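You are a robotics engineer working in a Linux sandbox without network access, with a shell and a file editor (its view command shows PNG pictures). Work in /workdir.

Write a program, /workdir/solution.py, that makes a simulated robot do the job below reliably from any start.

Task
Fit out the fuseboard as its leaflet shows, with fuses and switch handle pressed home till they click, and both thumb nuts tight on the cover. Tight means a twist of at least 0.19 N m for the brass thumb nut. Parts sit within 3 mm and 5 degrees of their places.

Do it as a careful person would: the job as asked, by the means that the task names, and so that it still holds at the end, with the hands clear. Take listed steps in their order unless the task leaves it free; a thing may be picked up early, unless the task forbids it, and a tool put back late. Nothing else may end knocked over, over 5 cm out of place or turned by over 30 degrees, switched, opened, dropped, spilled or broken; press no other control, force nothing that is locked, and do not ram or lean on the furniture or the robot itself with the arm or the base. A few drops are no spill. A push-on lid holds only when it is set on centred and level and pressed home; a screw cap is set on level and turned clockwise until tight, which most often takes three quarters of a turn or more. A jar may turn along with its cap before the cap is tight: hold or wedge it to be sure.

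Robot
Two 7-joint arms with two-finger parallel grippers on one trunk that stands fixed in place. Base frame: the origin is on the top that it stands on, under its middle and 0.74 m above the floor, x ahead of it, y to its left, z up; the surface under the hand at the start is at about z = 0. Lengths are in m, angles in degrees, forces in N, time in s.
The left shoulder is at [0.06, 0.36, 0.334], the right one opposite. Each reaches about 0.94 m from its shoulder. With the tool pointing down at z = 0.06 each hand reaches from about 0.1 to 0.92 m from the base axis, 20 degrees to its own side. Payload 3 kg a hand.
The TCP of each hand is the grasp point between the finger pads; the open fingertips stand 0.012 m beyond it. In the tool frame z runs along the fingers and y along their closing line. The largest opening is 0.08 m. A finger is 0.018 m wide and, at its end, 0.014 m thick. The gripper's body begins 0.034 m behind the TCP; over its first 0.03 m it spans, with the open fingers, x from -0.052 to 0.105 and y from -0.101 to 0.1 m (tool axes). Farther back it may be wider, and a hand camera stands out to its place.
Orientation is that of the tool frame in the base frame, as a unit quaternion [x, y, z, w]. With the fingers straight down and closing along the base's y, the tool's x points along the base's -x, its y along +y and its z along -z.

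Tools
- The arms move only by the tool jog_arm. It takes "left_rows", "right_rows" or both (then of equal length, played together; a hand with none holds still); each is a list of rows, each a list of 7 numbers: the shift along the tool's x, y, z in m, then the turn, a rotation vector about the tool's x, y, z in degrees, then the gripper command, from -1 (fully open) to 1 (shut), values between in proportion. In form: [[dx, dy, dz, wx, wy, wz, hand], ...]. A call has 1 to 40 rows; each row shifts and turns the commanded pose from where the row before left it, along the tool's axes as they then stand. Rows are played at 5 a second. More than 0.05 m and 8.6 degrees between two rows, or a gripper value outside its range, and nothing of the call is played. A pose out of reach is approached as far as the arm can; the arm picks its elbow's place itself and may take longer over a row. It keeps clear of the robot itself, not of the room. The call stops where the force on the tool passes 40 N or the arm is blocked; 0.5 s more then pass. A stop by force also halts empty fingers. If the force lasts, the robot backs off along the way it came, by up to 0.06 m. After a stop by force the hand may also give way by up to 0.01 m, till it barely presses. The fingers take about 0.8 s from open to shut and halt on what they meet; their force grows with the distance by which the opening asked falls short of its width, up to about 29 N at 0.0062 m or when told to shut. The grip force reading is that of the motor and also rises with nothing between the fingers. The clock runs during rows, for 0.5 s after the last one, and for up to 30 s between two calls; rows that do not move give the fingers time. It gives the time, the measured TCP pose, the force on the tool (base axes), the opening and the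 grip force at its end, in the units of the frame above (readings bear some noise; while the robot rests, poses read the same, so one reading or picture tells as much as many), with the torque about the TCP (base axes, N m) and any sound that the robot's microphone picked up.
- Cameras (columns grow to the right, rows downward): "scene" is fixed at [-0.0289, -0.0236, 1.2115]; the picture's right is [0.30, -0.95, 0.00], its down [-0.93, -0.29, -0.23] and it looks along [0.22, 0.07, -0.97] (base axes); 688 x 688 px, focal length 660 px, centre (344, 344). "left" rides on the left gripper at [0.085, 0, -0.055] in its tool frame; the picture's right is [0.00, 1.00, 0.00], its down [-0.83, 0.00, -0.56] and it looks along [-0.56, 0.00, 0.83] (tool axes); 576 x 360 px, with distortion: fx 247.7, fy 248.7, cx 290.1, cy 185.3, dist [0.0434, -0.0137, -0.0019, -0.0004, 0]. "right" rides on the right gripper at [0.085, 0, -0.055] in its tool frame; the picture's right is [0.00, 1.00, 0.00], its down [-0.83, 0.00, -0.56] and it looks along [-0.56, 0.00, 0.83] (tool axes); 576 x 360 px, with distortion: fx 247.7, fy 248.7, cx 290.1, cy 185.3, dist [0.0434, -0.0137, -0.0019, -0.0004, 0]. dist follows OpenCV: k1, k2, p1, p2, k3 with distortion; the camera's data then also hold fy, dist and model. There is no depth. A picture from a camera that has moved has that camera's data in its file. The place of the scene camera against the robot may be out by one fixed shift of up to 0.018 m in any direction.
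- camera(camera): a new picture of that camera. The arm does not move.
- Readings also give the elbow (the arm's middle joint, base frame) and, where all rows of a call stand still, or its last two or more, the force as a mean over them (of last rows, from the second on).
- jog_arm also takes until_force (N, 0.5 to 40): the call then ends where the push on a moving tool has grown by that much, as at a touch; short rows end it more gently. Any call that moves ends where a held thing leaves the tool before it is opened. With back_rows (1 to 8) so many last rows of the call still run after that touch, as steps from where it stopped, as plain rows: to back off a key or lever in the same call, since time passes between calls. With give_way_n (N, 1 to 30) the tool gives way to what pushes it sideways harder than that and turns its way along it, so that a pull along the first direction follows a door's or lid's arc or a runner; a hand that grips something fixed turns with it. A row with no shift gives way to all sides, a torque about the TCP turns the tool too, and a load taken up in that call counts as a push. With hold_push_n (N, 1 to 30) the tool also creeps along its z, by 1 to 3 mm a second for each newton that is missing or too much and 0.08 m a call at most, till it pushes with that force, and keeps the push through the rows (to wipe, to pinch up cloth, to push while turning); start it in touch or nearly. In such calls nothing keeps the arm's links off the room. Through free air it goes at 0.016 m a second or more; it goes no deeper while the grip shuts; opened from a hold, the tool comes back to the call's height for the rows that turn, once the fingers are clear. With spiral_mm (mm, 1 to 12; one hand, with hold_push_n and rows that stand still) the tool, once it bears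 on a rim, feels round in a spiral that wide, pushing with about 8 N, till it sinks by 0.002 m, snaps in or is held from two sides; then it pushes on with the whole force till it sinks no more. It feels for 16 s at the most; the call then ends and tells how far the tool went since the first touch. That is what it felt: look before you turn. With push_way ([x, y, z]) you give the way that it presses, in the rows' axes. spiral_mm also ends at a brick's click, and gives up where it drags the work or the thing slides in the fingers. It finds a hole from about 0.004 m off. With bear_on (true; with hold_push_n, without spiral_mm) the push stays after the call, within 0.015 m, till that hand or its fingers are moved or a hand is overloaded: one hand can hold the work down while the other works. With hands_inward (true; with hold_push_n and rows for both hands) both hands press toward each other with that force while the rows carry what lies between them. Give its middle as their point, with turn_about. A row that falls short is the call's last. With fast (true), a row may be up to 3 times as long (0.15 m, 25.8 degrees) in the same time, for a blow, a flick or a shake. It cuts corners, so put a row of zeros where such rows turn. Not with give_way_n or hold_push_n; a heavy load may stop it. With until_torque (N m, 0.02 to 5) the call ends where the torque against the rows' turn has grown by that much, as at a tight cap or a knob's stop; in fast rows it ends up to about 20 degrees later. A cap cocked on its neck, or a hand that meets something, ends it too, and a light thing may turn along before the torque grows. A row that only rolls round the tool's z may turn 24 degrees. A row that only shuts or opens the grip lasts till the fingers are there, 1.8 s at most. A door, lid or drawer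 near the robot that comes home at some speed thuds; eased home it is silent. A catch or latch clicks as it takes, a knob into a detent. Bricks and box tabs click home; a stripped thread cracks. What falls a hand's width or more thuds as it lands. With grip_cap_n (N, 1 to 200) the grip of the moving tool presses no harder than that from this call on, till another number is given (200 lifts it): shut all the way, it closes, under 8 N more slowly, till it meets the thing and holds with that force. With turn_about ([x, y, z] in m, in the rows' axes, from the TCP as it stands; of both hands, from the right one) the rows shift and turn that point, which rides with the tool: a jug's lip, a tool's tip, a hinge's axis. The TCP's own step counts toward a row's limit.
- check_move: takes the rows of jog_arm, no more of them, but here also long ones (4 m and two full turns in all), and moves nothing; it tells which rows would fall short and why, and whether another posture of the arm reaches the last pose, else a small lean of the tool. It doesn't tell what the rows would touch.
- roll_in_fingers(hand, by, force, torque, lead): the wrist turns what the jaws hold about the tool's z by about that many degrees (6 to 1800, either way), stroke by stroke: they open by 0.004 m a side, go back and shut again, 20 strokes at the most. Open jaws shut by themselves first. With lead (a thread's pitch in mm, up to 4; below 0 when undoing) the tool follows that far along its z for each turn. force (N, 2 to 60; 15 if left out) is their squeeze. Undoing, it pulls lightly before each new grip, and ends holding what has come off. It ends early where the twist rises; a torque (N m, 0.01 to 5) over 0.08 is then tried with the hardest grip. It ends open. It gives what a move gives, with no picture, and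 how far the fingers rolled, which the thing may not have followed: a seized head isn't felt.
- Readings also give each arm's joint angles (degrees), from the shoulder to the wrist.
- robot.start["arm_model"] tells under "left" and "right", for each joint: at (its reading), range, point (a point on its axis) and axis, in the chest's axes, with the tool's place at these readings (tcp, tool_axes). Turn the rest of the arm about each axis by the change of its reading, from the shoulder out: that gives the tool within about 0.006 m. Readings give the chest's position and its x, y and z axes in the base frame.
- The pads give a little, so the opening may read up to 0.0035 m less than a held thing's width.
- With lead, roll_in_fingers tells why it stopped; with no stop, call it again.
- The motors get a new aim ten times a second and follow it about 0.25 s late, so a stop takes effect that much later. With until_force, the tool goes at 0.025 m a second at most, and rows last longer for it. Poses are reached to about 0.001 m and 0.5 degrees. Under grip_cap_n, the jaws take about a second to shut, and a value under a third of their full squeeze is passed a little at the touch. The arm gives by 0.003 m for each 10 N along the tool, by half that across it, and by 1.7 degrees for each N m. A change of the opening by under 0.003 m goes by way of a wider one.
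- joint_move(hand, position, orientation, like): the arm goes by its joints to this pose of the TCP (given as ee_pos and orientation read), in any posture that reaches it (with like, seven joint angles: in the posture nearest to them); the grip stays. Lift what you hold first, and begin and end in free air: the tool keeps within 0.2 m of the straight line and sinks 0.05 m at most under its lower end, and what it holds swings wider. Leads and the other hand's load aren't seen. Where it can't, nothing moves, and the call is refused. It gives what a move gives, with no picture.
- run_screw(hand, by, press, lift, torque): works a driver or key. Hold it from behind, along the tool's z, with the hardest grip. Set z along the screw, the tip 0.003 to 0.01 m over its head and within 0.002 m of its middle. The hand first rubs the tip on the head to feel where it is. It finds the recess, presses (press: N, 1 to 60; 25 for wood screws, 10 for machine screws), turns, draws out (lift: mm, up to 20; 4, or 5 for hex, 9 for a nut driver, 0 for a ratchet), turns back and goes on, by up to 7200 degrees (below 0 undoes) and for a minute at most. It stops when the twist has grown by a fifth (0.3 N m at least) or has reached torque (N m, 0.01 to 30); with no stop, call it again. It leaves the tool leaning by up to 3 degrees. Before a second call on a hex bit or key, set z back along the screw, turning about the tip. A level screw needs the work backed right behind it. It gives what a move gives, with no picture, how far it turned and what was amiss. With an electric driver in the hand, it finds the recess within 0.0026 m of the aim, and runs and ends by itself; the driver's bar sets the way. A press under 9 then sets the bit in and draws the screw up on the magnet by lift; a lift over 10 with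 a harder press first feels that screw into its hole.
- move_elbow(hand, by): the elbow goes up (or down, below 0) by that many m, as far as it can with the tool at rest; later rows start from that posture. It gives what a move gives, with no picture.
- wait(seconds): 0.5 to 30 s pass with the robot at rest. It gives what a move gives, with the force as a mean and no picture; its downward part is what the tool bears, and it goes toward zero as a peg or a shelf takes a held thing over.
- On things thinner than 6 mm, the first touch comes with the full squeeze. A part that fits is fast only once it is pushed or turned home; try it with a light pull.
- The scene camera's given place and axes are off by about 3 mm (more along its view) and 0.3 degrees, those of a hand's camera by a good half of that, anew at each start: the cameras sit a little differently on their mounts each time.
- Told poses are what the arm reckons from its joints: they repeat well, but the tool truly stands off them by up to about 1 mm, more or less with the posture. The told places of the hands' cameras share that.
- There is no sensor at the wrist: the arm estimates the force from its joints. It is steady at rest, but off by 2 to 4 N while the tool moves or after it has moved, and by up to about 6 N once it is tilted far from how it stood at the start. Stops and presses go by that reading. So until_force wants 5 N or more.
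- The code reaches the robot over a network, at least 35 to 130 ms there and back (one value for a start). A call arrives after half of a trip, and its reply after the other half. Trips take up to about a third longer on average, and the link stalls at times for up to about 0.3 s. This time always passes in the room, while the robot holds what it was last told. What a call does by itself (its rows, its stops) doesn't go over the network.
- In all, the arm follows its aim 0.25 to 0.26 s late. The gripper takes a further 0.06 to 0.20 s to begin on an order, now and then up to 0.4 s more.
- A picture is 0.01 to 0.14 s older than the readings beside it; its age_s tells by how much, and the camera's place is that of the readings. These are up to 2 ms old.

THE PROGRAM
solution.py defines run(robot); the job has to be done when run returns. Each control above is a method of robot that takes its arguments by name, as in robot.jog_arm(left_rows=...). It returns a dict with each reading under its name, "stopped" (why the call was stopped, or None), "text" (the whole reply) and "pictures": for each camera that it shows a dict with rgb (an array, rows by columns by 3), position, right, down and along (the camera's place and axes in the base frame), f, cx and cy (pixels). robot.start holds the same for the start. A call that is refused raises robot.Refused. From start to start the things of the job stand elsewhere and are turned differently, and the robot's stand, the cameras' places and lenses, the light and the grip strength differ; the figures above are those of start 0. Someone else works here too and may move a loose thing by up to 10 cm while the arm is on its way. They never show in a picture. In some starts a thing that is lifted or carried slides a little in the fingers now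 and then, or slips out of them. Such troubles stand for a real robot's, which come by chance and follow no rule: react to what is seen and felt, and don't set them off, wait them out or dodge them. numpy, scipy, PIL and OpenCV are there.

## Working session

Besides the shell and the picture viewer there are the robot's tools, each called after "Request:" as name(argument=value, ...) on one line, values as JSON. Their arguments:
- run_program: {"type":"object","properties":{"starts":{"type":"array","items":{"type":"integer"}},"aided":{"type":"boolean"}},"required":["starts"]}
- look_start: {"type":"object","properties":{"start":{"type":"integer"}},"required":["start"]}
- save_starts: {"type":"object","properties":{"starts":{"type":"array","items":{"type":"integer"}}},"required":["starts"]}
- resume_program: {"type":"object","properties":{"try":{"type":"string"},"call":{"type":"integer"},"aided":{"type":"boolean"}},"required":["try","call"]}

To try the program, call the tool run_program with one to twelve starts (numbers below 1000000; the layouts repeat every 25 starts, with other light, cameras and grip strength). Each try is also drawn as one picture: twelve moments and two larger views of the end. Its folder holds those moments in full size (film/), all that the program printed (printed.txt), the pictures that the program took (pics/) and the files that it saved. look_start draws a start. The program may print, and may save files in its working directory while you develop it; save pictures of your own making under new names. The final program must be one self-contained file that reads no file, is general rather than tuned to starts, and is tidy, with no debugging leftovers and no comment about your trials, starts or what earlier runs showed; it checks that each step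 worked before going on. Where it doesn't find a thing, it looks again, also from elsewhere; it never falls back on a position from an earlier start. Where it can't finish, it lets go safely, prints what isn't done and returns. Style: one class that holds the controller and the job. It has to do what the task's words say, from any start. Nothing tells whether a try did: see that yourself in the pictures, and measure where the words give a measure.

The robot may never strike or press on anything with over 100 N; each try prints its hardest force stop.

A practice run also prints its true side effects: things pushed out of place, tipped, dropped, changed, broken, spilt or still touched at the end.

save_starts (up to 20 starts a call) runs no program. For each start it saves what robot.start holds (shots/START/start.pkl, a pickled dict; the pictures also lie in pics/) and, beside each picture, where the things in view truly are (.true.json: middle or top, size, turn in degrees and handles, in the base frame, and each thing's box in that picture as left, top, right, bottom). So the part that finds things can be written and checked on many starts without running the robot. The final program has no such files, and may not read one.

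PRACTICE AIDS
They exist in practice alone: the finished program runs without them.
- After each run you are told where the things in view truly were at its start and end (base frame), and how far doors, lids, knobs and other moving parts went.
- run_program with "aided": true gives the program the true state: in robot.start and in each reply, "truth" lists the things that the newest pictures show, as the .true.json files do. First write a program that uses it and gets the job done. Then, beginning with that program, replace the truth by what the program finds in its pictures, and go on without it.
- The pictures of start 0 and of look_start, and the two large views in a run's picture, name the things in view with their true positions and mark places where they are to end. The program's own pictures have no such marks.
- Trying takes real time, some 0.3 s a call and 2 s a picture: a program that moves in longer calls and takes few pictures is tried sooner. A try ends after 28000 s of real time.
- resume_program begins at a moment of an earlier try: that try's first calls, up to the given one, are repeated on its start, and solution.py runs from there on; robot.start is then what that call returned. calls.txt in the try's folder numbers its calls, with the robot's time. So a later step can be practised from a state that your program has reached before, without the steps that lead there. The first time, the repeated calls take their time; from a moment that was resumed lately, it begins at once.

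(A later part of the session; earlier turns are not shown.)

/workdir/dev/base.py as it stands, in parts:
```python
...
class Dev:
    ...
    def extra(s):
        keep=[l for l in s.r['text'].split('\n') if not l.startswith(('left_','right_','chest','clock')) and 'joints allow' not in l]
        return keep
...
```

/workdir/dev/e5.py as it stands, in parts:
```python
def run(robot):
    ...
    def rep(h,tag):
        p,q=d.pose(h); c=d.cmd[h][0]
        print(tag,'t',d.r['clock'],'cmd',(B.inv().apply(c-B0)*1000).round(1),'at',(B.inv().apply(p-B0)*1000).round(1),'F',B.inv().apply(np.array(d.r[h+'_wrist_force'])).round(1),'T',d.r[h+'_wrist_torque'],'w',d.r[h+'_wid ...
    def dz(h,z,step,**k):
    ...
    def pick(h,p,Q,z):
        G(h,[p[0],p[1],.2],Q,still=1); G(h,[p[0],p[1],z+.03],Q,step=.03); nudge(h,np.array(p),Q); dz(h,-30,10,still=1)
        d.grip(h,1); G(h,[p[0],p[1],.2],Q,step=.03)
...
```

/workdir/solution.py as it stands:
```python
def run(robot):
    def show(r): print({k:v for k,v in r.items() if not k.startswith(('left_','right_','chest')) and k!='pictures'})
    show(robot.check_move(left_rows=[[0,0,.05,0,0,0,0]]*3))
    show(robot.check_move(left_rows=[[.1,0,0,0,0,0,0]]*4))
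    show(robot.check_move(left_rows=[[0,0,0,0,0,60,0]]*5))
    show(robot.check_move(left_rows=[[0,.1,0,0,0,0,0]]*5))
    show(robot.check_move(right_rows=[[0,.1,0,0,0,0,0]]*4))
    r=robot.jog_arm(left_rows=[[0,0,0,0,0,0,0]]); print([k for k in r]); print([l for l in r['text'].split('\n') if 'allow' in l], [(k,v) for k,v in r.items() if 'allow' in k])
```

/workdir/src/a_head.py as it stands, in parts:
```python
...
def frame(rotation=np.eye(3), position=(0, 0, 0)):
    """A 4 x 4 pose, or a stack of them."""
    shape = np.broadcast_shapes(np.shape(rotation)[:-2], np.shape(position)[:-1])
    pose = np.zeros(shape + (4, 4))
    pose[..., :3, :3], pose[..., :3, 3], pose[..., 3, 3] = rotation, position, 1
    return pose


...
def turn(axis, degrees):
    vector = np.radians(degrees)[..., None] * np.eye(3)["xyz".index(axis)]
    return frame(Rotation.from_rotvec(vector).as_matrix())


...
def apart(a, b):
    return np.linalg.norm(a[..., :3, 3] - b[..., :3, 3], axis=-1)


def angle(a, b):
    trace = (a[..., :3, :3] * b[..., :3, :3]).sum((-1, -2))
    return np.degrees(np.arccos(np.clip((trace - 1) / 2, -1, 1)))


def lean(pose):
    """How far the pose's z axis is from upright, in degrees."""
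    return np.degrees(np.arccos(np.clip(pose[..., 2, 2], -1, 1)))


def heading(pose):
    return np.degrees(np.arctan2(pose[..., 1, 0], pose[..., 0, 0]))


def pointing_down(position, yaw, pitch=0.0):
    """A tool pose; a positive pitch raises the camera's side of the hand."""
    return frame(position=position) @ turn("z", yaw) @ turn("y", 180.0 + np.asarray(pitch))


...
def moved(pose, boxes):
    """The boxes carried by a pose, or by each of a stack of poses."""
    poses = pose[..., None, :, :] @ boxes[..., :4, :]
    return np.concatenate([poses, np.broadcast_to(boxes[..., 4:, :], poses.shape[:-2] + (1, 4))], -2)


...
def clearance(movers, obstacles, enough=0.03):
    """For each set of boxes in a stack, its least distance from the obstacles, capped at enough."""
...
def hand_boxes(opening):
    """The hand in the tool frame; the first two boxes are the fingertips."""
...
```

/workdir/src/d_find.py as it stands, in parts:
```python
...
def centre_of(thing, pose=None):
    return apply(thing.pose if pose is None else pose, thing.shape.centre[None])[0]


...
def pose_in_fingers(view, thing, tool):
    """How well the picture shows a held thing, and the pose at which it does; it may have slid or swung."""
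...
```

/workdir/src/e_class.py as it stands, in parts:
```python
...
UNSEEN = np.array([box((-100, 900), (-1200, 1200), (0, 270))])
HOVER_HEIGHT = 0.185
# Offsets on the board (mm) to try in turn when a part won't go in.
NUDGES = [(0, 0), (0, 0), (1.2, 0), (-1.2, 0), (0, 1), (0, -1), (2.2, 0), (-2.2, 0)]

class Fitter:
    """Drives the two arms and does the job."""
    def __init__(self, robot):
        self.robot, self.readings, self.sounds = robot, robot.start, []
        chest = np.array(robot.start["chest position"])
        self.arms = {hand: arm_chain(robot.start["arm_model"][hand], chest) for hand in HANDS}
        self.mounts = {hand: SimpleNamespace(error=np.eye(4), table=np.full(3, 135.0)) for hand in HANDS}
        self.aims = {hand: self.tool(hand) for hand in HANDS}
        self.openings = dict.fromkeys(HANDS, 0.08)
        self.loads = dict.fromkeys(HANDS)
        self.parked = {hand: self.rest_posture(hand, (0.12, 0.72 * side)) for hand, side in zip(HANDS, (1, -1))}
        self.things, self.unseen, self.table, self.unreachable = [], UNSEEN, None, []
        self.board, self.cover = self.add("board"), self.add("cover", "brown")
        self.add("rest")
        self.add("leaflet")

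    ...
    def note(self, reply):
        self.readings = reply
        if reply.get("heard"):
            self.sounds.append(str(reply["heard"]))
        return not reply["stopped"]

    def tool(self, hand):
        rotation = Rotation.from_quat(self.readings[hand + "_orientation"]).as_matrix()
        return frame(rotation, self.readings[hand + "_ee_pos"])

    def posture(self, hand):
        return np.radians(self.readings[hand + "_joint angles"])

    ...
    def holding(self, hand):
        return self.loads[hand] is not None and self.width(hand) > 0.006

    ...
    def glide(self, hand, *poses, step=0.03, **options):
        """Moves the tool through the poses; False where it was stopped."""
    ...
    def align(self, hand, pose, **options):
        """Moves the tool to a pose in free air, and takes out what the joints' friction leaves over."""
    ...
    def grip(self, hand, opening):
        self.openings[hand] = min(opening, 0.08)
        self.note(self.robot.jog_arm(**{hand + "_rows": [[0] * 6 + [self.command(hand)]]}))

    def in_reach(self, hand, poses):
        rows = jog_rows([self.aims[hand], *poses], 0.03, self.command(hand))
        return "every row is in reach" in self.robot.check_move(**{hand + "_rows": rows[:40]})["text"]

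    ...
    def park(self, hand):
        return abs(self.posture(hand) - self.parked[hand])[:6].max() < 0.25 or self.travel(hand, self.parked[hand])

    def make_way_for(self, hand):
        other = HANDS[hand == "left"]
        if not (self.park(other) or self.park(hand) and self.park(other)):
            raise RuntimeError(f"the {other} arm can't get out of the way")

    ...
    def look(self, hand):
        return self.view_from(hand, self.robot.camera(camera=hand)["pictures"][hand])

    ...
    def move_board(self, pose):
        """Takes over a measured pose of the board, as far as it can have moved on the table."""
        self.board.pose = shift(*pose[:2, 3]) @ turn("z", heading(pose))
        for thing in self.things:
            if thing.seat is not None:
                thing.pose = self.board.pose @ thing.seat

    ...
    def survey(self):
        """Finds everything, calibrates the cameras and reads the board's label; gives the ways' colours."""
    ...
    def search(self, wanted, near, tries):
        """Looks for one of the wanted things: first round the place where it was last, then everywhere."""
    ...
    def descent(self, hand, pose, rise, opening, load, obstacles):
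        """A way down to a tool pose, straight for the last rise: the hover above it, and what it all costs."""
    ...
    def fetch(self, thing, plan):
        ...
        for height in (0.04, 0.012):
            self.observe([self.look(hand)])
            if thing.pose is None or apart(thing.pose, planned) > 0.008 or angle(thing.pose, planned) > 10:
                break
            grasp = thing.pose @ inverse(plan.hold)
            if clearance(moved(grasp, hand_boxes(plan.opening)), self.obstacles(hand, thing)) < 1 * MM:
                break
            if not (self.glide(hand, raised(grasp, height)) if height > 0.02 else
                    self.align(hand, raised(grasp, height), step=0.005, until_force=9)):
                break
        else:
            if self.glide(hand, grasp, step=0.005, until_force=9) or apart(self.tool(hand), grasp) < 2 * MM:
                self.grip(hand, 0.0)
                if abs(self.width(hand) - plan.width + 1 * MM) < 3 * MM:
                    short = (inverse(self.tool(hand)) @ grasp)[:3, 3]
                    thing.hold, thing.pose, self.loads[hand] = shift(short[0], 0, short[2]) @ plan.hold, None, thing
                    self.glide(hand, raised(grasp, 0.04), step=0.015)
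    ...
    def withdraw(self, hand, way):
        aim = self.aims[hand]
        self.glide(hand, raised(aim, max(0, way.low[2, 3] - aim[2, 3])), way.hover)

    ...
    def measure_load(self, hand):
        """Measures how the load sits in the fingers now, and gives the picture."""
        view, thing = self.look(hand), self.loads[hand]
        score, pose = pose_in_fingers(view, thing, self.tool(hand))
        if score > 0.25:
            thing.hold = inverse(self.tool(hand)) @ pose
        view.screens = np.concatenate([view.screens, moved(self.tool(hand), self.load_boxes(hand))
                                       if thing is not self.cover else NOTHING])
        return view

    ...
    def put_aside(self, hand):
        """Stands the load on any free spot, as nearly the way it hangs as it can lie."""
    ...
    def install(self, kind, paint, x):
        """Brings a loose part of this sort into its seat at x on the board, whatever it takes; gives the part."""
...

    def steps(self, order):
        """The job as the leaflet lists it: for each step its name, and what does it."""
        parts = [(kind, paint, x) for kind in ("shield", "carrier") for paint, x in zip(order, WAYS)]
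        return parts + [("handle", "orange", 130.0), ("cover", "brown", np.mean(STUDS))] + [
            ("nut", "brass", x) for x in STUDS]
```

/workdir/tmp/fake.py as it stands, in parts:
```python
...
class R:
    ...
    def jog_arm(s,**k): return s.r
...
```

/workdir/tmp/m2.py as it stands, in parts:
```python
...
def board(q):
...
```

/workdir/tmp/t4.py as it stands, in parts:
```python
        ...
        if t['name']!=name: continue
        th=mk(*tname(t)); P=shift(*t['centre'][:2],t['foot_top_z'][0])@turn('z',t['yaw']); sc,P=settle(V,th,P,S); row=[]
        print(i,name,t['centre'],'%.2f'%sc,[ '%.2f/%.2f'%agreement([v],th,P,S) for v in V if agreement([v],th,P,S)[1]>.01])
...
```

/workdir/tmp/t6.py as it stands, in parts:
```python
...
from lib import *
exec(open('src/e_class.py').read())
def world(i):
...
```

```bash
cd /workdir; awk '{print $4}' runs/009_start4/calls.txt | sort | uniq -c; awk '{print $4}' runs/013_start0/calls.txt | sort | uniq -c
python - <<'E'
import re
s=open('src/e_class.py').read()
i=s.index('    def steps(self, order):')
s=s[:i]+'''    def take_hold_of_nut(self, nut):
        """Brings a hand down round a nut on its stud, with the wrist free to turn; gives the hand and its way."""
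        ways = []
        for hand, yaw in product(HANDS, np.arange(0.0, 360, 30)):
            pose, obstacles = pointing_down(nut.pose[:3, 3] + [0, 0, NUT_GRIP], yaw), self.obstacles(hand, nut)
            way = self.descent(hand, pose, 0.03, NUT_OPENING, NOTHING, obstacles)
            swept = moved(pose @ turn("z", np.arange(0.0, STROKE + 1, 15)), hand_boxes(NUT_OPENING)[4:])
            if way and clearance(swept, obstacles).min() > 5 * MM:
                ways.append((way.cost, hand, way))
        for _, hand, way in sorted(ways, key=lambda entry: entry[0]):
            self.make_way_for(hand)
            self.grip(hand, NUT_OPENING)
            if self.travel(hand, way.posture) and self.in_reach(hand, [way.low, way.pose]):
                return hand, way
        raise RuntimeError("a thumb nut is out of reach")

    def work(self):
        """Does the job, step by step as the leaflet lists it."""
        order = self.survey()
        self.to_do = [(kind, paint, x) for kind in ("shield", "carrier") for paint, x in zip(order, WAYS)]
        self.to_do += [("handle", "orange", 130.0), ("cover", "brown", np.mean(STUDS))]
        self.to_do += [("nut", "brass", x) for x in STUDS]
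        self.carry_on()

    def carry_on(self):
        while self.to_do:
            thing = self.install(*self.to_do[0])
            if thing.kind == "nut":
                self.tighten(thing)
            self.to_do.pop(0)

    def stand_clear(self):
        for hand in HANDS:
            if self.holding(hand):
                self.put_aside(hand)
            self.park(hand)


def run(robot):
    fitter = Fitter(robot)
    try:
        fitter.work()
    except (RuntimeError, robot.Refused) as trouble:
        print(f"Stopped, because {trouble}. Not done: {fitter.to_do}")
    fitter.stand_clear()
'''
s=s.replace('HOVER_HEIGHT = 0.185\n','HOVER_HEIGHT = 0.185\nNUT_GRIP, NUT_OPENING, STROKE = 0.0155, 0.036, 216.0\n')
s=s.replace('        self.board, self.cover = self.add','        self.to_do = []\n        self.board, self.cover = self.add')
open('src/e_class.py','w').write(s)
E
cat > dev/tail.py <<'E'


# ================================================================ DEV ONLY
import os, pickle, time, traceback, functools, base64, zlib
np.set_printoptions(precision=4, suppress=True, linewidth=200)
_LOG = open("log.txt", "w")
_S = SimpleNamespace(n=0, depth=0, last=None, truth=None)
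def L(*a):
    print("  " * _S.depth + " ".join(str(x) for x in a), file=_LOG, flush=True)
def P(pose):
    if pose is None: return "None"
    return "(%.1f %.1f %.1f y%.1f l%.1f)" % (*pose[:3, 3] * 1e3, heading(pose), lean(pose))
def show(v):
    if isinstance(v, np.ndarray) and v.shape == (4, 4): return P(v)
    if isinstance(v, np.ndarray): return str(v.round(3)) if v.size < 8 else "arr%s" % (v.shape,)
    if isinstance(v, SimpleNamespace):
        if hasattr(v, "kind"): return "<%s %s %s %.2f>" % (v.paint, v.kind, P(v.pose), v.score)
        if hasattr(v, "pick"): return "<plan %s c%.1f pick%s hold%s open %.1f to%s>" % (v.hand, v.cost, P(v.pick.pose), P(v.hold), v.opening * 1e3, P(v.target))
        if hasattr(v, "hover"): return "<way %s>" % P(v.pose)
        return "<ns>"
    if isinstance(v, (list, tuple)): return "[%s]" % (", ".join(map(show, v)) if len(v) < 4 else len(v))
    if isinstance(v, float): return "%.4g" % v
    return str(v)
class Logged:
    def __init__(s, robot):
        s._r = robot; s.start = robot.start; s.Refused = robot.Refused; _S.last = robot.start
    def __getattr__(s, name):
        def call(**k):
            try: r = getattr(s._r, name)(**k)
            except s.Refused as e:
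                L("REFUSED", name, str(e)[:200]); raise
            _S.n += 1
            if name == "camera":
                h = k["camera"]; d = dict(r["pictures"][h]); d["cam"] = h; d["truth"] = _S.truth = r.get("truth")
                d["read"] = {a: b for a, b in _S.last.items() if a not in ("pictures", "truth")}
                pickle.dump(d, open("p%04d.pkl" % _S.n, "wb")); L("#%d" % _S.n, "camera", h)
            elif name == "check_move":
                if "every row" not in r["text"]: L("#%d" % _S.n, "check", r["text"][:200].replace("\n", " "))
            else:
                _S.last = r
                h = k.get("hand") or ("left" if "left_rows" in k else "right")
                pose = frame(Rotation.from_quat(r[h + "_orientation"]).as_matrix(), r[h + "_ee_pos"])
                L("#%d" % _S.n, "t%.0f" % r["clock"], name[:5], h[0], len(k.get(h + "_rows", [])) or "", "uf%s" % k["until_force"] if "until_force" in k else "", P(pose),
                  "F", r[h + "_wrist_force"], "Tz", r[h + "_wrist_torque"][2], "w%.1f" % (r[h + "_width"] * 1e3), *(["STOP", r["stopped"][:110]] if r["stopped"] else []), *(["HEARD", r["heard"]] if r.get("heard") else []))
            return r
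        return call
def _trace(name, after=None):
    fn = getattr(Fitter, name)
    @functools.wraps(fn)
    def wrapped(self, *a, **k):
        L(">", name, *map(show, a)); _S.depth += 1; t = time.process_time()
        try: r = fn(self, *a, **k)
        finally: _S.depth -= 1
        L("<", name, show(r), "%.1fs" % (time.process_time() - t) if time.process_time() - t > 1 else "", after(self, r, *a) if after else "")
        return r
    setattr(Fitter, name, wrapped)
def truth_err(thing, pose):
    c = centre_of(thing, pose)
    ts = [t for t in _S.truth or [] if "size" in t and thing.kind in t["name"]]
    if not ts: return ""
    t = min(ts, key=lambda t: np.linalg.norm(c - t["centre"]))
    return "TRUE err %s yaw %s tilt %s z %s" % (((c - t["centre"]) * 1e3).round(1), t.get("yaw"), t.get("tilt"), t.get("foot_top_z"))
def _things(self, r, *a):
    for t in self.things: L("   ", show(t), "seated" * (t.seat is not None))
    for h in HANDS: L("    mount", h, self.mounts[h].error[:3, 3] * 1e3, Rotation.from_matrix(self.mounts[h].error[:3, :3]).as_rotvec(degrees=True))
    return ""
def _load(self, r, hand):
    t = self.loads[hand]
    return "hold %s score %.2f %s" % (P(t.hold), t.score, truth_err(t, self.tool(hand) @ t.hold))
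for _n, _a in dict(survey=_things, search=_things, plan_to_seat=None, plan_detour=None, way_to=None, fetch=None, set_down=None, put_aside=None, press_home=None, insert=None,
                   is_seated=lambda s, r, h, t, f: show(t) + truth_err(t, s.board.pose @ f), measure_load=_load,
                   measure_board=lambda s, r, v: "score %.2f" % s.board.score, find_board_again=None, install=None, tighten=None, take_hold_of_nut=None, stand_clear=None).items():
    if hasattr(Fitter, _n): _trace(_n, _a)
_observe = Fitter.observe
def observe(self, views, *a, **k):
    before = [(t.pose, t.score) for t in self.things]; t0 = time.process_time()
    r = _observe(self, views, *a, **k)
    for t, (p, sc) in zip(self.things, before):
        if t.pose is not p:
            L("  obs", show(t), "" if p is None or t.pose is None else "moved %.1f %.1f" % (apart(p, t.pose) * 1e3, angle(p, t.pose)), "NEW" * (p is None), "LOST" * (t.pose is None))
    if time.process_time() - t0 > 1.5: L("  observe took %.1f" % (time.process_time() - t0))
    return r
Fitter.observe = observe
_travel = Fitter.travel
def travel(self, hand, goal):
    r = _travel(self, hand, goal)
    if not r: L("TRAVEL FAILED", hand, np.degrees(goal).round(0), "from", np.degrees(self.posture(hand)).round(0))
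    return r
Fitter.travel = travel
def dump_state(self):
    d = {k: v for k, v in self.__dict__.items() if k not in ("robot", "readings")}
    shapes = [t.shape for t in self.things]
    for t in self.things: t.shape = None
    pickle.dump(d, open("ck%04d.pkl" % _S.n, "wb"))
    for t, s in zip(self.things, shapes): t.shape = s
    L("CHECKPOINT", _S.n)
for _n in ("install", "tighten"):
    def _ck(fn):
        def wrapped(self, *a, **k):
            dump_state(self); return fn(self, *a, **k)
        return wrapped
    if hasattr(Fitter, _n): setattr(Fitter, _n, _ck(getattr(Fitter, _n)))
def restore(robot, blob, n):
    f = Fitter.__new__(Fitter); f.__dict__.update(pickle.loads(zlib.decompress(base64.b64decode(blob))))
    f.robot, f.readings = robot, robot.start; _S.n = n
    for t in f.things: t.shape = SHAPES[t.kind]
    return f
_run = run
def run(robot):
    robot = Logged(robot); L(os.getcwd())
    try:
        if "experiment" in globals(): experiment(robot)
        elif "BLOB" in globals():
            f = restore(robot, BLOB, BLOB_N); f.carry_on(); f.stand_clear()
        else: _run(robot)
    except Exception:
        L(traceback.format_exc()); print(traceback.format_exc()[-700:])
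    print("calls", _S.n, "clock", _S.last["clock"], "cpu %.0f" % time.process_time())
E
cat > build.py <<'E'
"""build.py [dev [extra.py] [ckNNNN.pkl]]"""
import sys,glob,base64,zlib,re
s=''.join(open(f).read() for f in sorted(glob.glob('/workdir/src/*.py')))
if len(sys.argv)>1:
    s+=open('/workdir/dev/tail.py').read()
    for a in sys.argv[2:]:
        if a.endswith('.py'): s+='\n'+open(a).read()
        else: s+='\nBLOB=%r\nBLOB_N=%d\n'%(base64.b64encode(zlib.compress(open(a,'rb').read())),int(re.search(r'ck(\d+)',a)[1]))
compile(s,'s','exec'); open('/workdir/solution.py','w').write(s); print(len(s.splitlines()),'lines')
E
cat > dev/x_nut.py <<'E'
def tighten(self, nut):
    hand, way = self.take_hold_of_nut(nut)
    R = self.robot
    def jog(rows, **k):
        self.note(R.jog_arm(**{hand + "_rows": rows}, **k))
    self.glide(hand, way.low)
    view = self.look(hand); b = self.measure_board(view); self.move_board(b)
    goal = frame(way.pose[:3, :3], nut.pose[:3, 3] + [0, 0, NUT_GRIP])
    self.align(hand, goal, step=0.01)
    L([(k, v) for k, v in self.readings.items() if "allow" in k], self.readings[hand + "_joint angles"])
    def nutstate():
        self.look(hand); L("NUT", [(t["centre"], t["yaw"], t["foot_top_z"]) for t in _S.truth if "nut" in t["name"]])
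    if nut.seat[0, 3] < 0:
        for by in (1440, 1800):
            r = R.roll_in_fingers(hand=hand, by=by, force=15, torque=0.3, lead=1.0); self.note(r)
            L([l for l in r["text"].split("\n") if not l.startswith(("left", "right", "chest"))]); nutstate()
        self.aims[hand] = self.tool(hand)
    else:
        allow = [v for k, v in self.readings.items() if "allow" in k and k.startswith(hand)][0]
        back = int((-allow[1] - 10) // 24)
        if back > 0: jog([[0, 0, 0, 0, 0, -24, 0.1]] * back)
        for s in range(12):
            jog([[0, 0, 0, 0, 0, 0, 1]])
            jog([[0, 0, 0.001 / 15, 0, 0, 24, 1]] * 9, until_torque=0.15)
            stop = self.readings["stopped"]
            L([(k, v) for k, v in self.readings.items() if "allow" in k], self.readings[hand + "_joint angles"])
            if stop: nutstate()
            if stop and s > 6: break
            jog([[0, 0, 0, 0, 0, 0, 0.1]]); jog([[0, 0, 0, 0, 0, -24, 0.1]] * 9)
        jog([[0, 0, 0, 0, 0, 0, 0.1]]); jog([[0, 0, 0, 0, 0, -24, 0.1]] * 3)
    nutstate()
    jog([[0, 0, 0, 0, 0, -2, 0.1]] * 2); jog([[0, 0, 0, 0, 0, 2, 0.1]] * 2)
    jog([[0, 0, 0, 0, 0, 0, 1]])
    for s in range(14):
        jog([[0, 0, 0, 0, 0, 3, 1]] + [[0, 0, 0, 0, 0, 0, 1]] * 2)
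        L(self.readings[hand + "_wrist_torque"], self.readings[hand + "_finger_force"]); nutstate()
    jog([[0, 0, 0, 0, 0, 0, 0.1]]); nutstate()
    self.aims[hand] = self.tool(hand); self.withdraw(hand, way)
Fitter.tighten = tighten
_carry = Fitter.carry_on
def carry_on(self):
    if abs(self.board.pose[1, 3] - 0.091) > 0.01: self.to_do = self.to_do[-3:]
    _carry(self)
Fitter.carry_on = carry_on
E
sed -i 's/        score, pose = pose_in_fingers(view, thing, self.tool(hand))\n        if score > 0.25:/XX/' src/e_class.py
python - <<'E'
s=open('/workdir/src/e_class.py').read()
s=s.replace('''        score, pose = pose_in_fingers(view, thing, self.tool(hand))
        if score > 0.25:''','''        thing.score, pose = pose_in_fingers(view, thing, self.tool(hand))
        if thing.score > 0.25:''')
open('/workdir/src/e_class.py','w').write(s)
E
python build.py dev dev/x_nut.py; cat tmp/fake.py | head -50
```

```text
     20 camera
    165 jog_arm
      8 roll_in_fingers
      5 check_move
      1 jog_arm
1638 lines
# dry run of the survey with a kinematic stand-in for the robot
import pickle,sys,os,json,numpy as np
src=open('/workdir/solution.py').read(); G={}; exec(src,G)
class R:
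    class Refused(Exception): pass
    def __init__(s,i):
        s.start=pickle.load(open(f'/workdir/shots/{i}/start.pkl','rb')); d=json.load(open(f'/workdir/shots/{i}/pics/000_scene.true.json')); s.start['truth']=[v for v in d.values() if isinstance(v,list) and v and isinstance(v[0],dict)][0]; s.r=dict(s.start)
    def jog_arm(s,**k): return s.r
    def joint_move(s,hand,position,orientation,like):
        s.r=dict(s.r); s.r[hand+'_ee_pos']=position; s.r[hand+'_orientation']=orientation; s.r[hand+'_joint angles']=like; s.r['stopped']=None; return s.r
    def camera(s,camera): return dict(pictures={camera:{}},truth=[])
os.makedirs('/tmp/dry',exist_ok=True); os.chdir('/tmp/dry')
for i in map(int,sys.argv[1:]): print('--',i); G['run'](R(i))
```

Request:
run_program(starts=[0,3], aided=true)

```text
start 0: the program ran to its end; ended at 1177 s after 955 calls; force stops 0; side effects: none; picture: runs/014_start0/film.png
truly, at the start (base frame, m): spare fuseboard middle [0.244, 0.091, 0.06], turned -121.0 degrees; red fuse shield middle [0.526, -0.385, 0.008], turned 70.0 degrees; blue fuse shield middle [0.308, -0.398, 0.008], turned 110.0 degrees; white fuse shield middle [0.144, -0.173, 0.008], turned 178.0 degrees; green fuse shield middle [0.336, -0.235, 0.008], turned -9.0 degrees; white fuse shield middle [0.452, 0.01, 0.008], turned 103.0 degrees; yellow fuse shield middle [0.496, -0.249, 0.008], turned -133.0 degrees; clear fuse cover middle [0.478, 0.371, 0.033], turned -103.0 degrees; red fuse carrier middle [0.213, 0.387, 0.02], turned 80.0 degrees; blue fuse carrier middle [0.552, 0.168, 0.02], turned -173.0 degrees; green fuse carrier middle [0.369, 0.379, 0.02], turned 172.0 degrees; white fuse carrier middle [0.285, 0.618, 0.02],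 turned -136.0 degrees; yellow fuse carrier middle [0.439, 0.189, 0.02], turned -150.0 degrees; main switch handle middle [0.222, -0.221, 0.012], turned 142.0 degrees; brass thumb nut middle [0.554, -0.02, 0.007], turned 96.0 degrees; brass thumb nut middle [0.438, -0.131, 0.007], turned -111.0 degrees
truly, at the end (base frame, m): spare fuseboard middle [0.245, 0.089, 0.06], turned -122.0 degrees; red fuse shield middle [0.305, 0.182, 0.066], turned -122.0 degrees; blue fuse shield middle [0.287, 0.155, 0.066], turned -122.0 degrees; white fuse shield middle [0.236, 0.074, 0.066], turned -122.0 degrees; green fuse shield middle [0.253, 0.101, 0.066], turned 58.0 degrees; white fuse shield middle [0.271, 0.128, 0.066], turned 58.0 degrees; yellow fuse shield middle [0.219, 0.047, 0.066], turned -122.0 degrees; clear fuse cover middle [0.478, 0.371, 0.033], turned -103.0 degrees; red fuse carrier middle [0.304, 0.182, 0.084], turned 57.0 degrees; blue fuse carrier middle [0.287, 0.155, 0.083], turned -122.0 degrees; white fuse carrier middle [0.27, 0.128, 0.083], turned 58.0 degrees; green fuse carrier middle [0.253, 0.101, 0.083], turned 57.0 degrees; white fuse carrier middle [0.419, -0.01, 0.011], turned -98.0 degrees; yellow fuse carrier middle [0.439, 0.189, 0.02], turned -150.0 degrees; main switch handle middle [0.222, -0.221, 0.012], turned 142.0 degrees; brass thumb nut middle [0.554, -0.02, 0.007], turned 96.0 degrees
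The yellow shield slipped out of the fingers.
Stopped, because no green carrier is to be seen. Not done: [('carrier', 'green', np.float64(-14.0)), ('carrier', 'white', np.float64(18.0)), ('carrier', 'yellow', np.float64(50.0)), ('handle', 'orange', 130.0), ('cover', 'brown', np.float64(-30.0)), ('nut', 'brass', -140.0), ('nut', 'brass', 80.0)]
calls 953 clock 1176.6 cpu 164

start 3: the program ran to its end; ended at 175 s after 89 calls; force stops 0; side effects: none; picture: runs/014_start3/film.png
truly, at the start (base frame, m): spare fuseboard middle [0.283, -0.01, 0.06], turned -113.0 degrees; red fuse shield middle [0.34, -0.447, 0.008], turned -19.0 degrees; blue fuse shield middle [0.291, -0.263, 0.008], turned 106.0 degrees; white fuse shield middle [0.469, -0.452, 0.008], turned -118.0 degrees; green fuse shield middle [0.207, -0.308, 0.008], turned -52.0 degrees; white fuse shield middle [0.385, -0.29, 0.008], turned -85.0 degrees; yellow fuse shield middle [0.484, -0.345, 0.008], turned -94.0 degrees; clear fuse cover middle [0.378, 0.33, 0.033], turned -88.0 degrees; red fuse carrier middle [0.498, 0.154, 0.02], turned -110.0 degrees; blue fuse carrier middle [0.199, 0.319, 0.02], turned -155.0 degrees; white fuse carrier middle [0.51, 0.447, 0.02], turned 127.0 degrees; green fuse carrier middle [0.382, 0.533, 0.02], turned -162.0 degrees; white fuse carrier middle [0.468, 0.092, 0.02], turned -110.0 degrees; yellow fuse carrier middle [0.177, 0.239, 0.02], turned -88.0 degrees; main switch handle middle [0.382, -0.385, 0.012], turned 52.0 degrees; brass thumb nut middle [0.464, -0.068, 0.007], turned -144.0 degrees
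truly, at the end (base frame, m): spare fuseboard middle [0.283, -0.01, 0.06], turned -113.0 degrees; clear fuse cover middle [0.295, 0.016, 0.091], turned -113.0 degrees; red fuse carrier middle [0.498, 0.154, 0.02], turned -110.0 degrees; blue fuse carrier middle [0.199, 0.319, 0.02], turned -155.0 degrees; white fuse carrier middle [0.51, 0.447, 0.02], turned 127.0 degrees; green fuse carrier middle [0.382, 0.533, 0.02], turned -162.0 degrees; white fuse carrier middle [0.468, 0.092, 0.02], turned -110.0 degrees; yellow fuse carrier middle [0.177, 0.239, 0.02], turned -88.0 degrees; brass thumb nut middle [0.338, 0.119, 0.121], turned -139.0 degrees; brass thumb nut middle [0.471, -0.022, 0.007], turned 90.0 degrees; grooved fuse rest middle [0.295, 0.34, 0.01], turned -90.0 degrees; fuseboard leaflet middle [0.688, 0.106, 0.133], turned -91.0 degrees
e "solution.py", line 1527, in wrapped
    try: r = fn(self, *a, **k)
             ~~^^^^^^^^^^^^^^^
  File "solution.py", line 1436, in take_hold_of_nut
    way = self.descent(hand, pose, 0.03, NUT_OPENING, NOTHING, obstacles)
  File "solution.py", line 1101, in descent
    hanging = -moved(pose, load)[:, 2, 3].min() + load[:, 4, 2].max() + pose[2, 3]
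               ~~~~~~~~~~~~~~~~~~~~~~~~~~~~~~^^
    return umr_minimum(a, axis, None, out, keepdims, initial, where)
ValueError: zero-size array to reduction operation minimum which has no identity

calls 89 clock 174.8 cpu 91
```

```bash
cd /workdir; cut -c1-190 runs/014_start0/log.txt | sed -n '1,150p'
```

```text
/workdir/runs/014_start0
> survey
  #1 t2 jog_a l 1  (522.0 325.6 333.0 y180.0 l180.0) F [0.3, -0.3, -0.4] Tz 0.05 w0.0
  #2 t4 joint r   (492.5 -563.3 350.9 y162.2 l179.6) F [1.5, 0.3, 2.3] Tz 0.14 w80.0
  #3 t6 joint r   (127.8 -766.3 360.6 y144.6 l179.8) F [1.1, 0.2, 1.6] Tz -0.09 w80.0
  #4 t9 joint l   (149.2 697.3 326.5 y-104.9 l146.1) F [2.0, -1.8, 1.2] Tz -0.04 w0.0
  #5 camera left
  #6 t12 joint l   (414.3 536.9 326.7 y-153.3 l146.2) F [-1.1, -1.4, 1.8] Tz -0.23 w0.0
  #7 camera left
  #8 t14 joint l   (475.1 184.9 326.9 y156.8 l146.1) F [-0.3, -1.8, 1.1] Tz -0.24 w0.0
  #9 camera left
  #10 t16 joint l   (216.7 45.5 326.8 y116.7 l145.9) F [-0.6, -2.0, 0.0] Tz -0.04 w0.0
  #11 camera left
  #12 t18 joint l   (420.1 170.1 433.5 y165.0 l170.3) F [0.6, -3.3, -0.4] Tz 0.16 w0.0
  #13 camera left
  #14 t19 jog_a r 1  (127.8 -766.3 360.8 y144.7 l179.6) F [0.3, 1.7, 1.1] Tz 0.02 w0.0
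  #15 t22 joint l   (428.4 543.2 397.2 y-169.9 l174.8) F [-1.3, -2.5, 0.8] Tz -0.04 w0.0
  #16 t24 joint l   (127.5 766.2 360.9 y-144.7 l179.9) F [0.6, -2.3, 1.4] Tz 0.02 w0.0
  #17 t26 joint r   (150.2 -697.0 327.3 y104.9 l146.0) F [-0.9, -1.0, 2.7] Tz -0.05 w0.0
  #18 camera right
  #19 t28 joint r   (414.2 -536.6 326.9 y153.2 l145.9) F [-2.0, 0.7, 2.1] Tz -0.02 w0.0
  #20 camera right
  #21 t31 joint r   (475.1 -184.5 327.2 y-157.4 l146.1) F [-1.2, -0.3, 2.5] Tz -0.01 w0.0
  #22 camera right
  #23 t33 joint r   (216.3 -45.6 327.5 y-116.7 l145.9) F [3.0, 0.5, -0.3] Tz -0.06 w0.0
  #24 camera right
  #25 t34 joint r   (420.5 -170.1 434.0 y-164.9 l170.1) F [2.4, 0.7, 1.0] Tz -0.05 w0.0
  #26 camera right
    obs <None board (243.5 92.4 0.0 y-121.2 l0.0) 0.00>  NEW 
    obs <brown cover (477.0 371.9 0.0 y77.7 l0.0) 0.00>  NEW 
    obs <None rest (293.1 441.1 -0.0 y89.8 l0.0) 0.00>  NEW 
    obs <None leaflet (694.6 85.6 0.0 y-89.2 l0.0) 0.00>  NEW 
    observe took 16.8
  #27 t57 joint r   (269.8 135.3 202.6 y58.6 l179.8) F [1.3, -0.7, 2.9] Tz 0.03 w0.0
  #28 camera right
  #29 t62 joint r   (218.1 49.5 203.3 y-121.3 l179.7) F [2.8, 0.0, 0.5] Tz 0.11 w0.0
  #30 camera right
  #31 t65 joint r   (492.2 -404.9 281.4 y-168.4 l179.6) F [3.3, -1.2, 2.0] Tz -0.03 w0.0
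  #32 t68 joint r   (127.0 -766.5 360.5 y144.6 l179.8) F [1.7, -1.1, 0.2] Tz 0.04 w0.0
  #33 t71 joint l   (396.0 503.8 298.5 y141.2 l175.9) F [-0.3, -2.9, 1.0] Tz -0.01 w0.0
  #34 t74 joint l   (269.6 134.4 203.3 y58.6 l179.9) F [0.1, -1.8, 0.6] Tz 0.02 w0.0
  #35 camera left
  #36 t78 joint l   (217.8 49.5 203.0 y-121.3 l179.7) F [-1.1, -1.4, -0.8] Tz 0.15 w0.0
  #37 camera left
    obs <brown cover (477.3 371.8 0.0 y77.5 l0.0) 0.65> moved 0.3 0.2  
    obs <red shield (525.9 -383.4 0.6 y69.8 l0.0) 0.62>  NEW 
    obs <blue shield (307.1 -396.7 0.6 y110.1 l0.0) 0.64>  NEW 
    obs <white shield (451.1 10.9 0.0 y102.7 l0.0) 0.82>  NEW 
    obs <green shield (335.9 -233.2 -0.1 y171.1 l0.0) 0.59>  NEW 
    obs <white shield (143.2 -172.2 0.3 y-2.4 l0.0) 0.89>  NEW 
    obs <yellow shield (495.8 -248.0 -0.1 y47.2 l0.0) 0.63>  NEW 
    obs <red carrier (212.5 387.8 0.2 y80.1 l0.0) 0.72>  NEW 
    obs <blue carrier (551.2 169.2 -0.1 y7.0 l0.0) 0.67>  NEW 
    obs <green carrier (367.3 380.1 0.1 y-7.1 l0.0) 0.74>  NEW 
    obs <white carrier (284.5 618.9 0.1 y43.8 l0.0) 0.58>  NEW 
    obs <yellow carrier (438.3 190.1 0.2 y29.4 l0.0) 0.75>  NEW 
    obs <orange handle (221.3 -219.6 -0.2 y142.1 l0.0) 0.76>  NEW 
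    obs <brass nut (437.4 -129.9 0.1 y-0.0 l0.0) 0.70>  NEW 
    obs <brass nut (553.4 -18.5 -0.1 y0.0 l0.0) 0.74>  NEW 
    observe took 66.4
    <None board (243.0 92.0 -0.0 y-121.5 l0.0) 0.00> 
    <brown cover (477.3 371.8 0.0 y77.5 l0.0) 0.65> 
    <None rest (293.1 441.1 -0.0 y89.8 l0.0) 0.00> 
    <None leaflet (694.6 85.6 0.0 y-89.2 l0.0) 0.00> 
    <red shield (525.8 -383.5 0.6 y70.0 l0.0) 0.62> 
    <blue shield (307.1 -396.3 0.6 y110.1 l0.0) 0.64> 
    <white shield (451.1 10.8 0.0 y102.7 l0.0) 0.82> 
    <green shield (335.9 -233.3 -0.1 y171.3 l0.0) 0.59> 
    <white shield (143.3 -172.1 0.3 y-2.5 l0.0) 0.89> 
    <yellow shield (495.8 -247.9 -0.1 y47.2 l0.0) 0.63> 
    <red carrier (212.6 387.8 0.2 y79.9 l0.0) 0.72> 
    <blue carrier (551.6 169.2 -0.1 y7.0 l0.0) 0.67> 
    <white carrier None 0.00> 
    <green carrier (367.3 380.0 0.1 y-7.3 l0.0) 0.74> 
    <white carrier (284.5 618.9 0.1 y44.1 l0.0) 0.58> 
    <yellow carrier (438.6 190.2 0.2 y29.4 l0.0) 0.75> 
    <orange handle (221.2 -219.2 -0.2 y141.8 l0.0) 0.76> 
    <brass nut (437.5 -129.7 0.1 y0.2 l0.0) 0.70> 
    <brass nut (553.4 -18.5 -0.1 y-0.0 l0.0) 0.74> 
    mount left [-0.5176  0.5006  0.5575] [0.0489 0.059  0.2102]
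    mount right [ 1.4314 -0.4265  1.3106] [ 0.395  -0.0359 -0.3114]
< survey [6] 87.8s 
CHECKPOINT 37
> install shield red -110
  > plan_to_seat <red shield (525.8 -383.5 0.6 y70.0 l0.0) 0.62> (525.8 -383.5 0.6 y70.0 l0.0) (-110.0 0.0 58.5 y0.0 l0.0)
  < plan_to_seat <plan right c1.7 pick(525.8 -383.5 19.1 y-110.0 l180.0) hold(-0.0 0.0 18.5 y180.0 l180.0) open 63.2 to(300.5 185.8 58.5 y-121.5 l0.0)>  
  > fetch <red shield (525.8 -383.5 0.6 y70.0 l0.0) 0.62> <plan right c1.7 pick(525.8 -383.5 19.1 y-110.0 l180.0) hold(-0.0 0.0 18.5 y180.0 l180.0) open 63.2 to(300.5 185.8 58.5 y-121.5 l0.0
    #38 t111 joint l   (447.7 396.1 288.9 y-135.1 l177.8) F [-0.6, -1.9, 0.6] Tz 0.08 w0.0
    #39 t113 joint l   (126.7 766.9 360.3 y-144.5 l179.9) F [-0.7, -2.9, 0.5] Tz -0.01 w0.0
    #40 t115 jog_a r 1  (127.8 -766.4 360.6 y144.6 l179.8) F [2.1, -0.3, 0.3] Tz -0.1 w62.8
    #41 t118 joint r   (525.5 -383.1 184.4 y-110.0 l179.8) F [0.8, -1.0, 0.4] Tz 0.04 w62.8
    #43 camera right
      obs <red shield (526.0 -383.7 0.6 y70.1 l0.0) 0.80> moved 0.4 0.1  
      obs <yellow shield (495.5 -247.3 -0.1 y47.1 l0.0) 0.78> moved 0.6 0.1  
    #44 t119 jog_a r 5  (526.5 -383.3 58.6 y-110.0 l179.8) F [0.6, 0.4, -0.4] Tz -0.07 w62.8
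    #45 camera right
      obs <red shield (526.1 -383.2 0.4 y70.2 l0.0) 0.82> moved 0.6 0.1  
    #46 t121 jog_a r 6 uf9 (526.3 -382.5 30.9 y-110.0 l179.8) F [0.7, 0.1, 1.1] Tz 0.03 w62.8
    #47 t122 jog_a r 1  (526.6 -383.5 30.8 y-110.0 l179.8) F [2.8, -0.4, 1.4] Tz -0.02 w62.8
    #48 t123 jog_a r 1  (525.7 -384.1 30.7 y-109.5 l179.5) F [1.8, 0.3, 0.3] Tz 0.08 w62.8
    #49 t124 jog_a r 3 uf9 (526.7 -383.4 19.1 y-110.0 l180.0) F [0.9, -0.1, 0.3] Tz -0.11 w62.8
    #50 t126 jog_a r 1  (526.7 -383.4 19.1 y-110.0 l180.0) F [0.6, -0.1, 0.5] Tz -0.08 w51.4
    #51 t127 jog_a r 3  (526.1 -383.3 58.6 y-110.0 l179.9) F [3.1, 0.1, 0.4] Tz -0.12 w51.4
    #52 t128 jog_a r 5  (525.6 -383.5 184.4 y-110.0 l180.0) F [1.5, 0.1, 0.0] Tz -0.07 w51.4
  < fetch True  
  > insert right (-110.0 0.0 58.5 y0.0 l0.0)
    > way_to right arr(4, 4, 4) 0.021
      #53 t133 joint r   (299.9 186.1 184.9 y58.5 l179.9) F [1.2, 0.3, -0.1] Tz 0.15 w51.4
    < way_to <way (300.5 185.8 77.2 y58.5 l180.0)>  
    > measure_load right
      #55 camera right
    < measure_load <ns>  hold (1.9 -0.5 18.8 y-180.0 l179.7) score 0.77 TRUE err [-0.5  0.9  0.1] yaw -121.0 tilt 0 z [0.166, 0.182]
    > measure_board <ns>
    < measure_board (243.2 92.2 -0.3 y-121.5 l0.1)  score 0.60
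    #56 t135 jog_a r 5  (300.0 184.6 98.9 y58.5 l179.9) F [1.2, -0.3, -0.9] Tz 0.08 w51.4
    > measure_load right
      #57 camera right
    < measure_load <ns>  hold (1.6 -0.4 18.9 y-179.9 l179.8) score 0.70 TRUE err [-0.6  0.1 -0. ] yaw -121.0 tilt 0 z [0.08, 0.096]
    > measure_board <ns>
    < measure_board (243.4 91.5 -0.8 y-121.4 l0.1)  score 0.40
    #58 t136 jog_a r 1  (300.0 184.7 92.0 y58.4 l179.9) F [0.2, -0.1, 2.7] Tz -0.01 w51.4
    #59 t136 jog_a r 1  (300.5 183.5 91.9 y59.0 l179.5) F [0.6, 0.1, 0.2] Tz -0.02 w51.4
    #60 t137 jog_a r 1  (300.2 183.2 91.8 y58.9 l179.9) F [1.0, 0.7, 0.4] Tz 0.08 w51.4
    > press_home right (300.1 183.9 76.8 y58.7 l179.9) False
      #61 t139 jog_a r 5 uf7 (300.5 183.9 77.1 y58.9 l179.9) F [0.9, -0.7, 4.6] Tz 0.13 w51.4
    < press_home True  
    #62 t140 jog_a r 1  (300.5 183.9 77.1 y58.9 l179.9) F [0.8, -0.2, 1.9] Tz 0.11 w51.4
    #63 t140 jog_a r 1  (300.5 183.9 77.1 y58.9 l179.9) F [-0.3, 0.4, 1.6] Tz 0.18 w63.4
    #64 t142 jog_a r 4  (300.1 183.6 121.9 y59.0 l179.9) F [1.2, -1.8, -0.2] Tz -0.24 w63.4
    > is_seated right <red shield None 0.70> (-110.0 0.0 58.5 y-0.0 l0.0)
      #65 camera right
      > measure_board <ns>
      < measure_board (243.1 91.4 -0.5 y-121.4 l0.1)  score 0.57
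    < is_seated True  <red shield (300.6 185.5 58.5 y-121.4 l0.0) 0.66>TRUE err [-1.4  0.5  0.5] yaw -121.0 tilt 0 z [0.058, 0.074]
    #66 t144 jog_a r 4  (300.6 185.2 185.0 y58.4 l179.7) F [1.8, -0.4, 0.2] Tz 0.06 w63.4
  < insert True  
< install <red shield (300.6 185.5 58.5 y-121.4 l0.0) 0.66> 1.3s 
CHECKPOINT 66
> install shield blue -78
  > plan_to_seat <blue shield (307.1 -396.3 0.6 y110.1 l0.0) 0.64> (307.1 -396.3 0.6 y110.1 l0.0) (-78.0 0.0 58.5 y0.0 l0.0)
  < plan_to_seat <plan left c3.0 pick(306.4 -394.4 20.4 y-69.9 l170.0) hold(-1.4 -0.0 19.9 y-180.0 l170.0) open 63.2 to(284.0 158.1 58.5 y-121.4 l0.0)> 1.4s 
  > fetch <blue shield (307.1 -396.3 0.6 y110.1 l0.0) 0.64> <plan left c3.0 pick(306.4 -394.4 20.4 y-69.9 l170.0) hold(-1.4 -0.0 19.9 y-180.0 l170.0) open 63.2 to(284.0 158.1 58.5 y-121.4 l0
    #67 t148 joint r   (570.2 -426.3 292.6 y-78.6 l178.7) F [1.9, 1.0, -0.3] Tz -0.12 w63.4
    #68 t151 joint r   (127.3 -766.9 360.3 y144.3 l179.7) F [0.4, -0.8, -0.8] Tz 0.01 w63.4
    #69 t152 jog_a l 1  (127.3 766.7 360.4 y-144.5 l179.9) F [-0.6, -2.5, -0.1] Tz 0.03 w63.4
    #70 t156 joint l   (682.5 406.4 326.6 y72.7 l174.8) F [-0.5, -1.6, 1.1] Tz -0.01 w63.4
    #71 t158 joint l   (652.3 -39.5 267.2 y1.1 l172.4) F [-0.5, -3.6, 0.1] Tz 0.13 w63.4
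    REFUSED joint_move it found no way there; nothing moved
    TRAVEL FAILED left [  70.   46.    3.   73.   -3.   50. -176.] from [  32.   29.    2.   90.   -3.   54. -143.]
  < fetch False  
```

```bash
cd /workdir; cat > dev/sum.py <<'E'
"""sum.py RUN [from to]: condensed log"""
import sys,re,glob
d=glob.glob('/workdir/runs/'+sys.argv[1]+'*')[0] if '_' not in sys.argv[1] else '/workdir/runs/'+sys.argv[1]
n=t=0; lo,hi=(int(sys.argv[2]),int(sys.argv[3])) if len(sys.argv)>3 else (0,10**9); full=len(sys.argv)>4
cur=''; 
for l in open(d+'/log.txt'):
    s=l.strip(); m=re.match(r'#(\d+)(?: t(\d+))?',s)
    if m: n=int(m[1]); t=int(m[2] or t)
    if not lo<=n<=hi: continue
    if full:
        if not s.startswith(('> measure','> plan','> way_to')) and 'camera' not in s: print(s[:int(sys.argv[4])].replace('jog_a ','').replace(', ',' '))
        continue
    if s.startswith('> install'): print(cur); cur='#%d t%d %s:'%(n,t,s[10:])
    elif s.startswith('> tighten'): cur+=' TIGHTEN'
    elif s.startswith('< plan_to_seat <') : m=re.search(r'plan (\w)\w+ (c\S+) pick\((\S+) (\S+) \S+ \S+ l([\d.]+)',s); cur+=' %s%.0f'%(m[1],180-float(m[5]))
    elif s.startswith('< plan_detour'): cur+=' DETOUR'+('' if '<plan' in s else '-None')
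    elif s.startswith('< measure_load'): cur+=' h'+re.search(r'score (\S+)',s)[1][1:]
    elif s.startswith('< measure_board'): cur+=' b'+re.search(r'score (\S+)',s)[1][1:]
    elif s.startswith('< is_seated'): cur+=' s'+re.search(r' (-?\d\.\d\d)>',s)[1][1:]+('' if 'True' in s[:20] else ' NOTSEATED#%d'%n)
    elif s.startswith('<') and re.match(r'< \w+ (False|None)',s) and s.split()[1] not in('put_aside','search','tighten','stand_clear','find_board_again'): cur+=' %s-FAIL#%d'%(s.split()[1],n)
    elif s.startswith(('> search','> put_aside','> find_board','> set_down')): cur+=' %s#%d'%(s.split()[1].upper(),n)
    elif s.startswith('REFUSED'): cur+=' REFUSED#%d'%n
    elif s.startswith('TRAVEL'): cur+=' NOTRAVEL#%d'%n
    elif 'HEARD' in s: cur+=' <%s>'%s.split('HEARD')[1].strip()[:30]
    elif 'STOP' in s and 'uf' not in s and 'roll' not in s: cur+=' STOP#%d(%s)'%(n,s.split('STOP')[1][:40])
    elif 'LOST' in s and t>100: cur+=' LOST#%d(%s)'%(n,' '.join(s.split()[1:3])[1:])
    elif 'NEW' in s and t>100: cur+=' NEW#%d(%s)'%(n,' '.join(s.split()[1:3])[1:])
    elif s.startswith('#') and ' check ' in s: cur+=' CHECK#%d'%n
    elif s.startswith('Traceback'): cur+=' TRACEBACK'
if not full: print(cur); print('#%d t%d'%(n,t))
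E
python dev/sum.py 014_start0; python dev/sum.py 014_start3
```

```text
#37 t78 shield red -110: r0 h.77 b.60 h.70 b.40 b.57 s.66
#66 t144 shield blue -78: l10 REFUSED#71 NOTRAVEL#71 fetch-FAIL#71 l20 REFUSED#72 NOTRAVEL#72 fetch-FAIL#72 l28 h.85 b.68 h.86 b.66 b.68 s.87
#100 t194 shield white -46: r0 h.42 b.70 h.44 b.66 b.68 s.99
#126 t227 shield green -14: r10 h.71 b.67 h.77 b.55 b.63 s.88
#153 t257 shield white 18: l0 h.15 b.78 h.42 b.73 b.73 s.98
#183 t296 shield yellow 50: r0 STOP#198( stopped in row 3 (right hand): the held) fetch-FAIL#198 SEARCH#198 NEW#203(yellow shield) r0 h.79 b.67 h.79 b.55 b.65 s.77
#228 t351 carrier red -110: plan_to_seat-FAIL#228 r0 DETOUR SET_DOWN#243 h.79 h.78 NEW#254(white carrier) r0 h.70 b.73 h.54 b.77 press_home-FAIL#278 h.52 b.78 press_home-FAIL#286 h.51 b.73 press_home-FAIL#294 h.48 b.67 press_home-FAIL#304 h.47 b.66 press_home-FAIL#314 h.50 b.64 press_home-FAIL#324 h.71 b.00 FIND_BOARD_AGAIN#327 insert-FAIL#331 h.65 b.74 h.47 b.76 press_home-FAIL#344 h.50 b.78 press_home-FAIL#354 h.49 b.66 press_home-FAIL#362 h.47 b.66 press_home-FAIL#372 h.46 b.67 press_home-FAIL#382 h.55 b.64 press_home-FAIL#392 h.51 b.00 FIND_BOARD_AGAIN#395 insert-FAIL#399 PUT_ASIDE#399 SET_DOWN#399 h.67 h.68 r0 h.73 b.73 h.60 b.77 press_home-FAIL#436 h.60 b.76 press_home-FAIL#446 h.60 b.77 press_home-FAIL#454 h.62 b.74 press_home-FAIL#464 h.60 b.76 press_home-FAIL#474 h.62 b.76 press_home-FAIL#484 h.59 b.77 press_home-FAIL#494 h.60 b.73 press_home-FAIL#500 insert-FAIL#502 h.76 b.73 h.60 b.75 press_home-FAIL#515 h.62 b.69 press_home-FAIL#523 h.61 b.69 <snap> b.75 s.52
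#536 t651 carrier blue -78: r0 h.77 b.73 h.68 b.76 press_home-FAIL#560 h.66 b.77 press_home-FAIL#568 h.66 b.78 <snap> b.66 s.57
#583 t694 carrier white -46: l10 h.25 b.74 h.32 b.72 press_home-FAIL#607 h.49 b.70 press_home-FAIL#617 h.61 b.69 press_home-FAIL#627 h.56 b.69 press_home-FAIL#637 h.52 b.68 press_home-FAIL#647 h.55 b.68 press_home-FAIL#657 h.47 b.66 press_home-FAIL#667 h.32 b.64 press_home-FAIL#677 insert-FAIL#679 h.34 b.69 h.33 b.63 insert-FAIL#685 PUT_ASIDE#685 SET_DOWN#685 h.27 h.42 LOST#696(white carrier) plan_to_seat-FAIL#696 DETOUR-None SEARCH#696 NEW#730(white carrier) NEW#730(white carrier) l20 h.20 b.71 h.35 b.68 <snap> b.71 s.61
#760 t912 carrier green -14: r0 h.70 b.75 h.61 b.77 press_home-FAIL#786 h.62 b.78 press_home-FAIL#796 h.61 b.73 <snap> b.71 s.54 NOTSEATED#810 insert-FAIL#811 r0 LOST#815(green carrier) fetch-FAIL#816 SEARCH#816
#953 t1177

#37 t78 cover brown -30: r0 h.62 b.35 h.47 b.34 b.61 s.32
#66 t148 nut brass -140: r0 h.67 b.53 h.69 b.49 b.52 s.83 TRACEBACK
#89 t175
```

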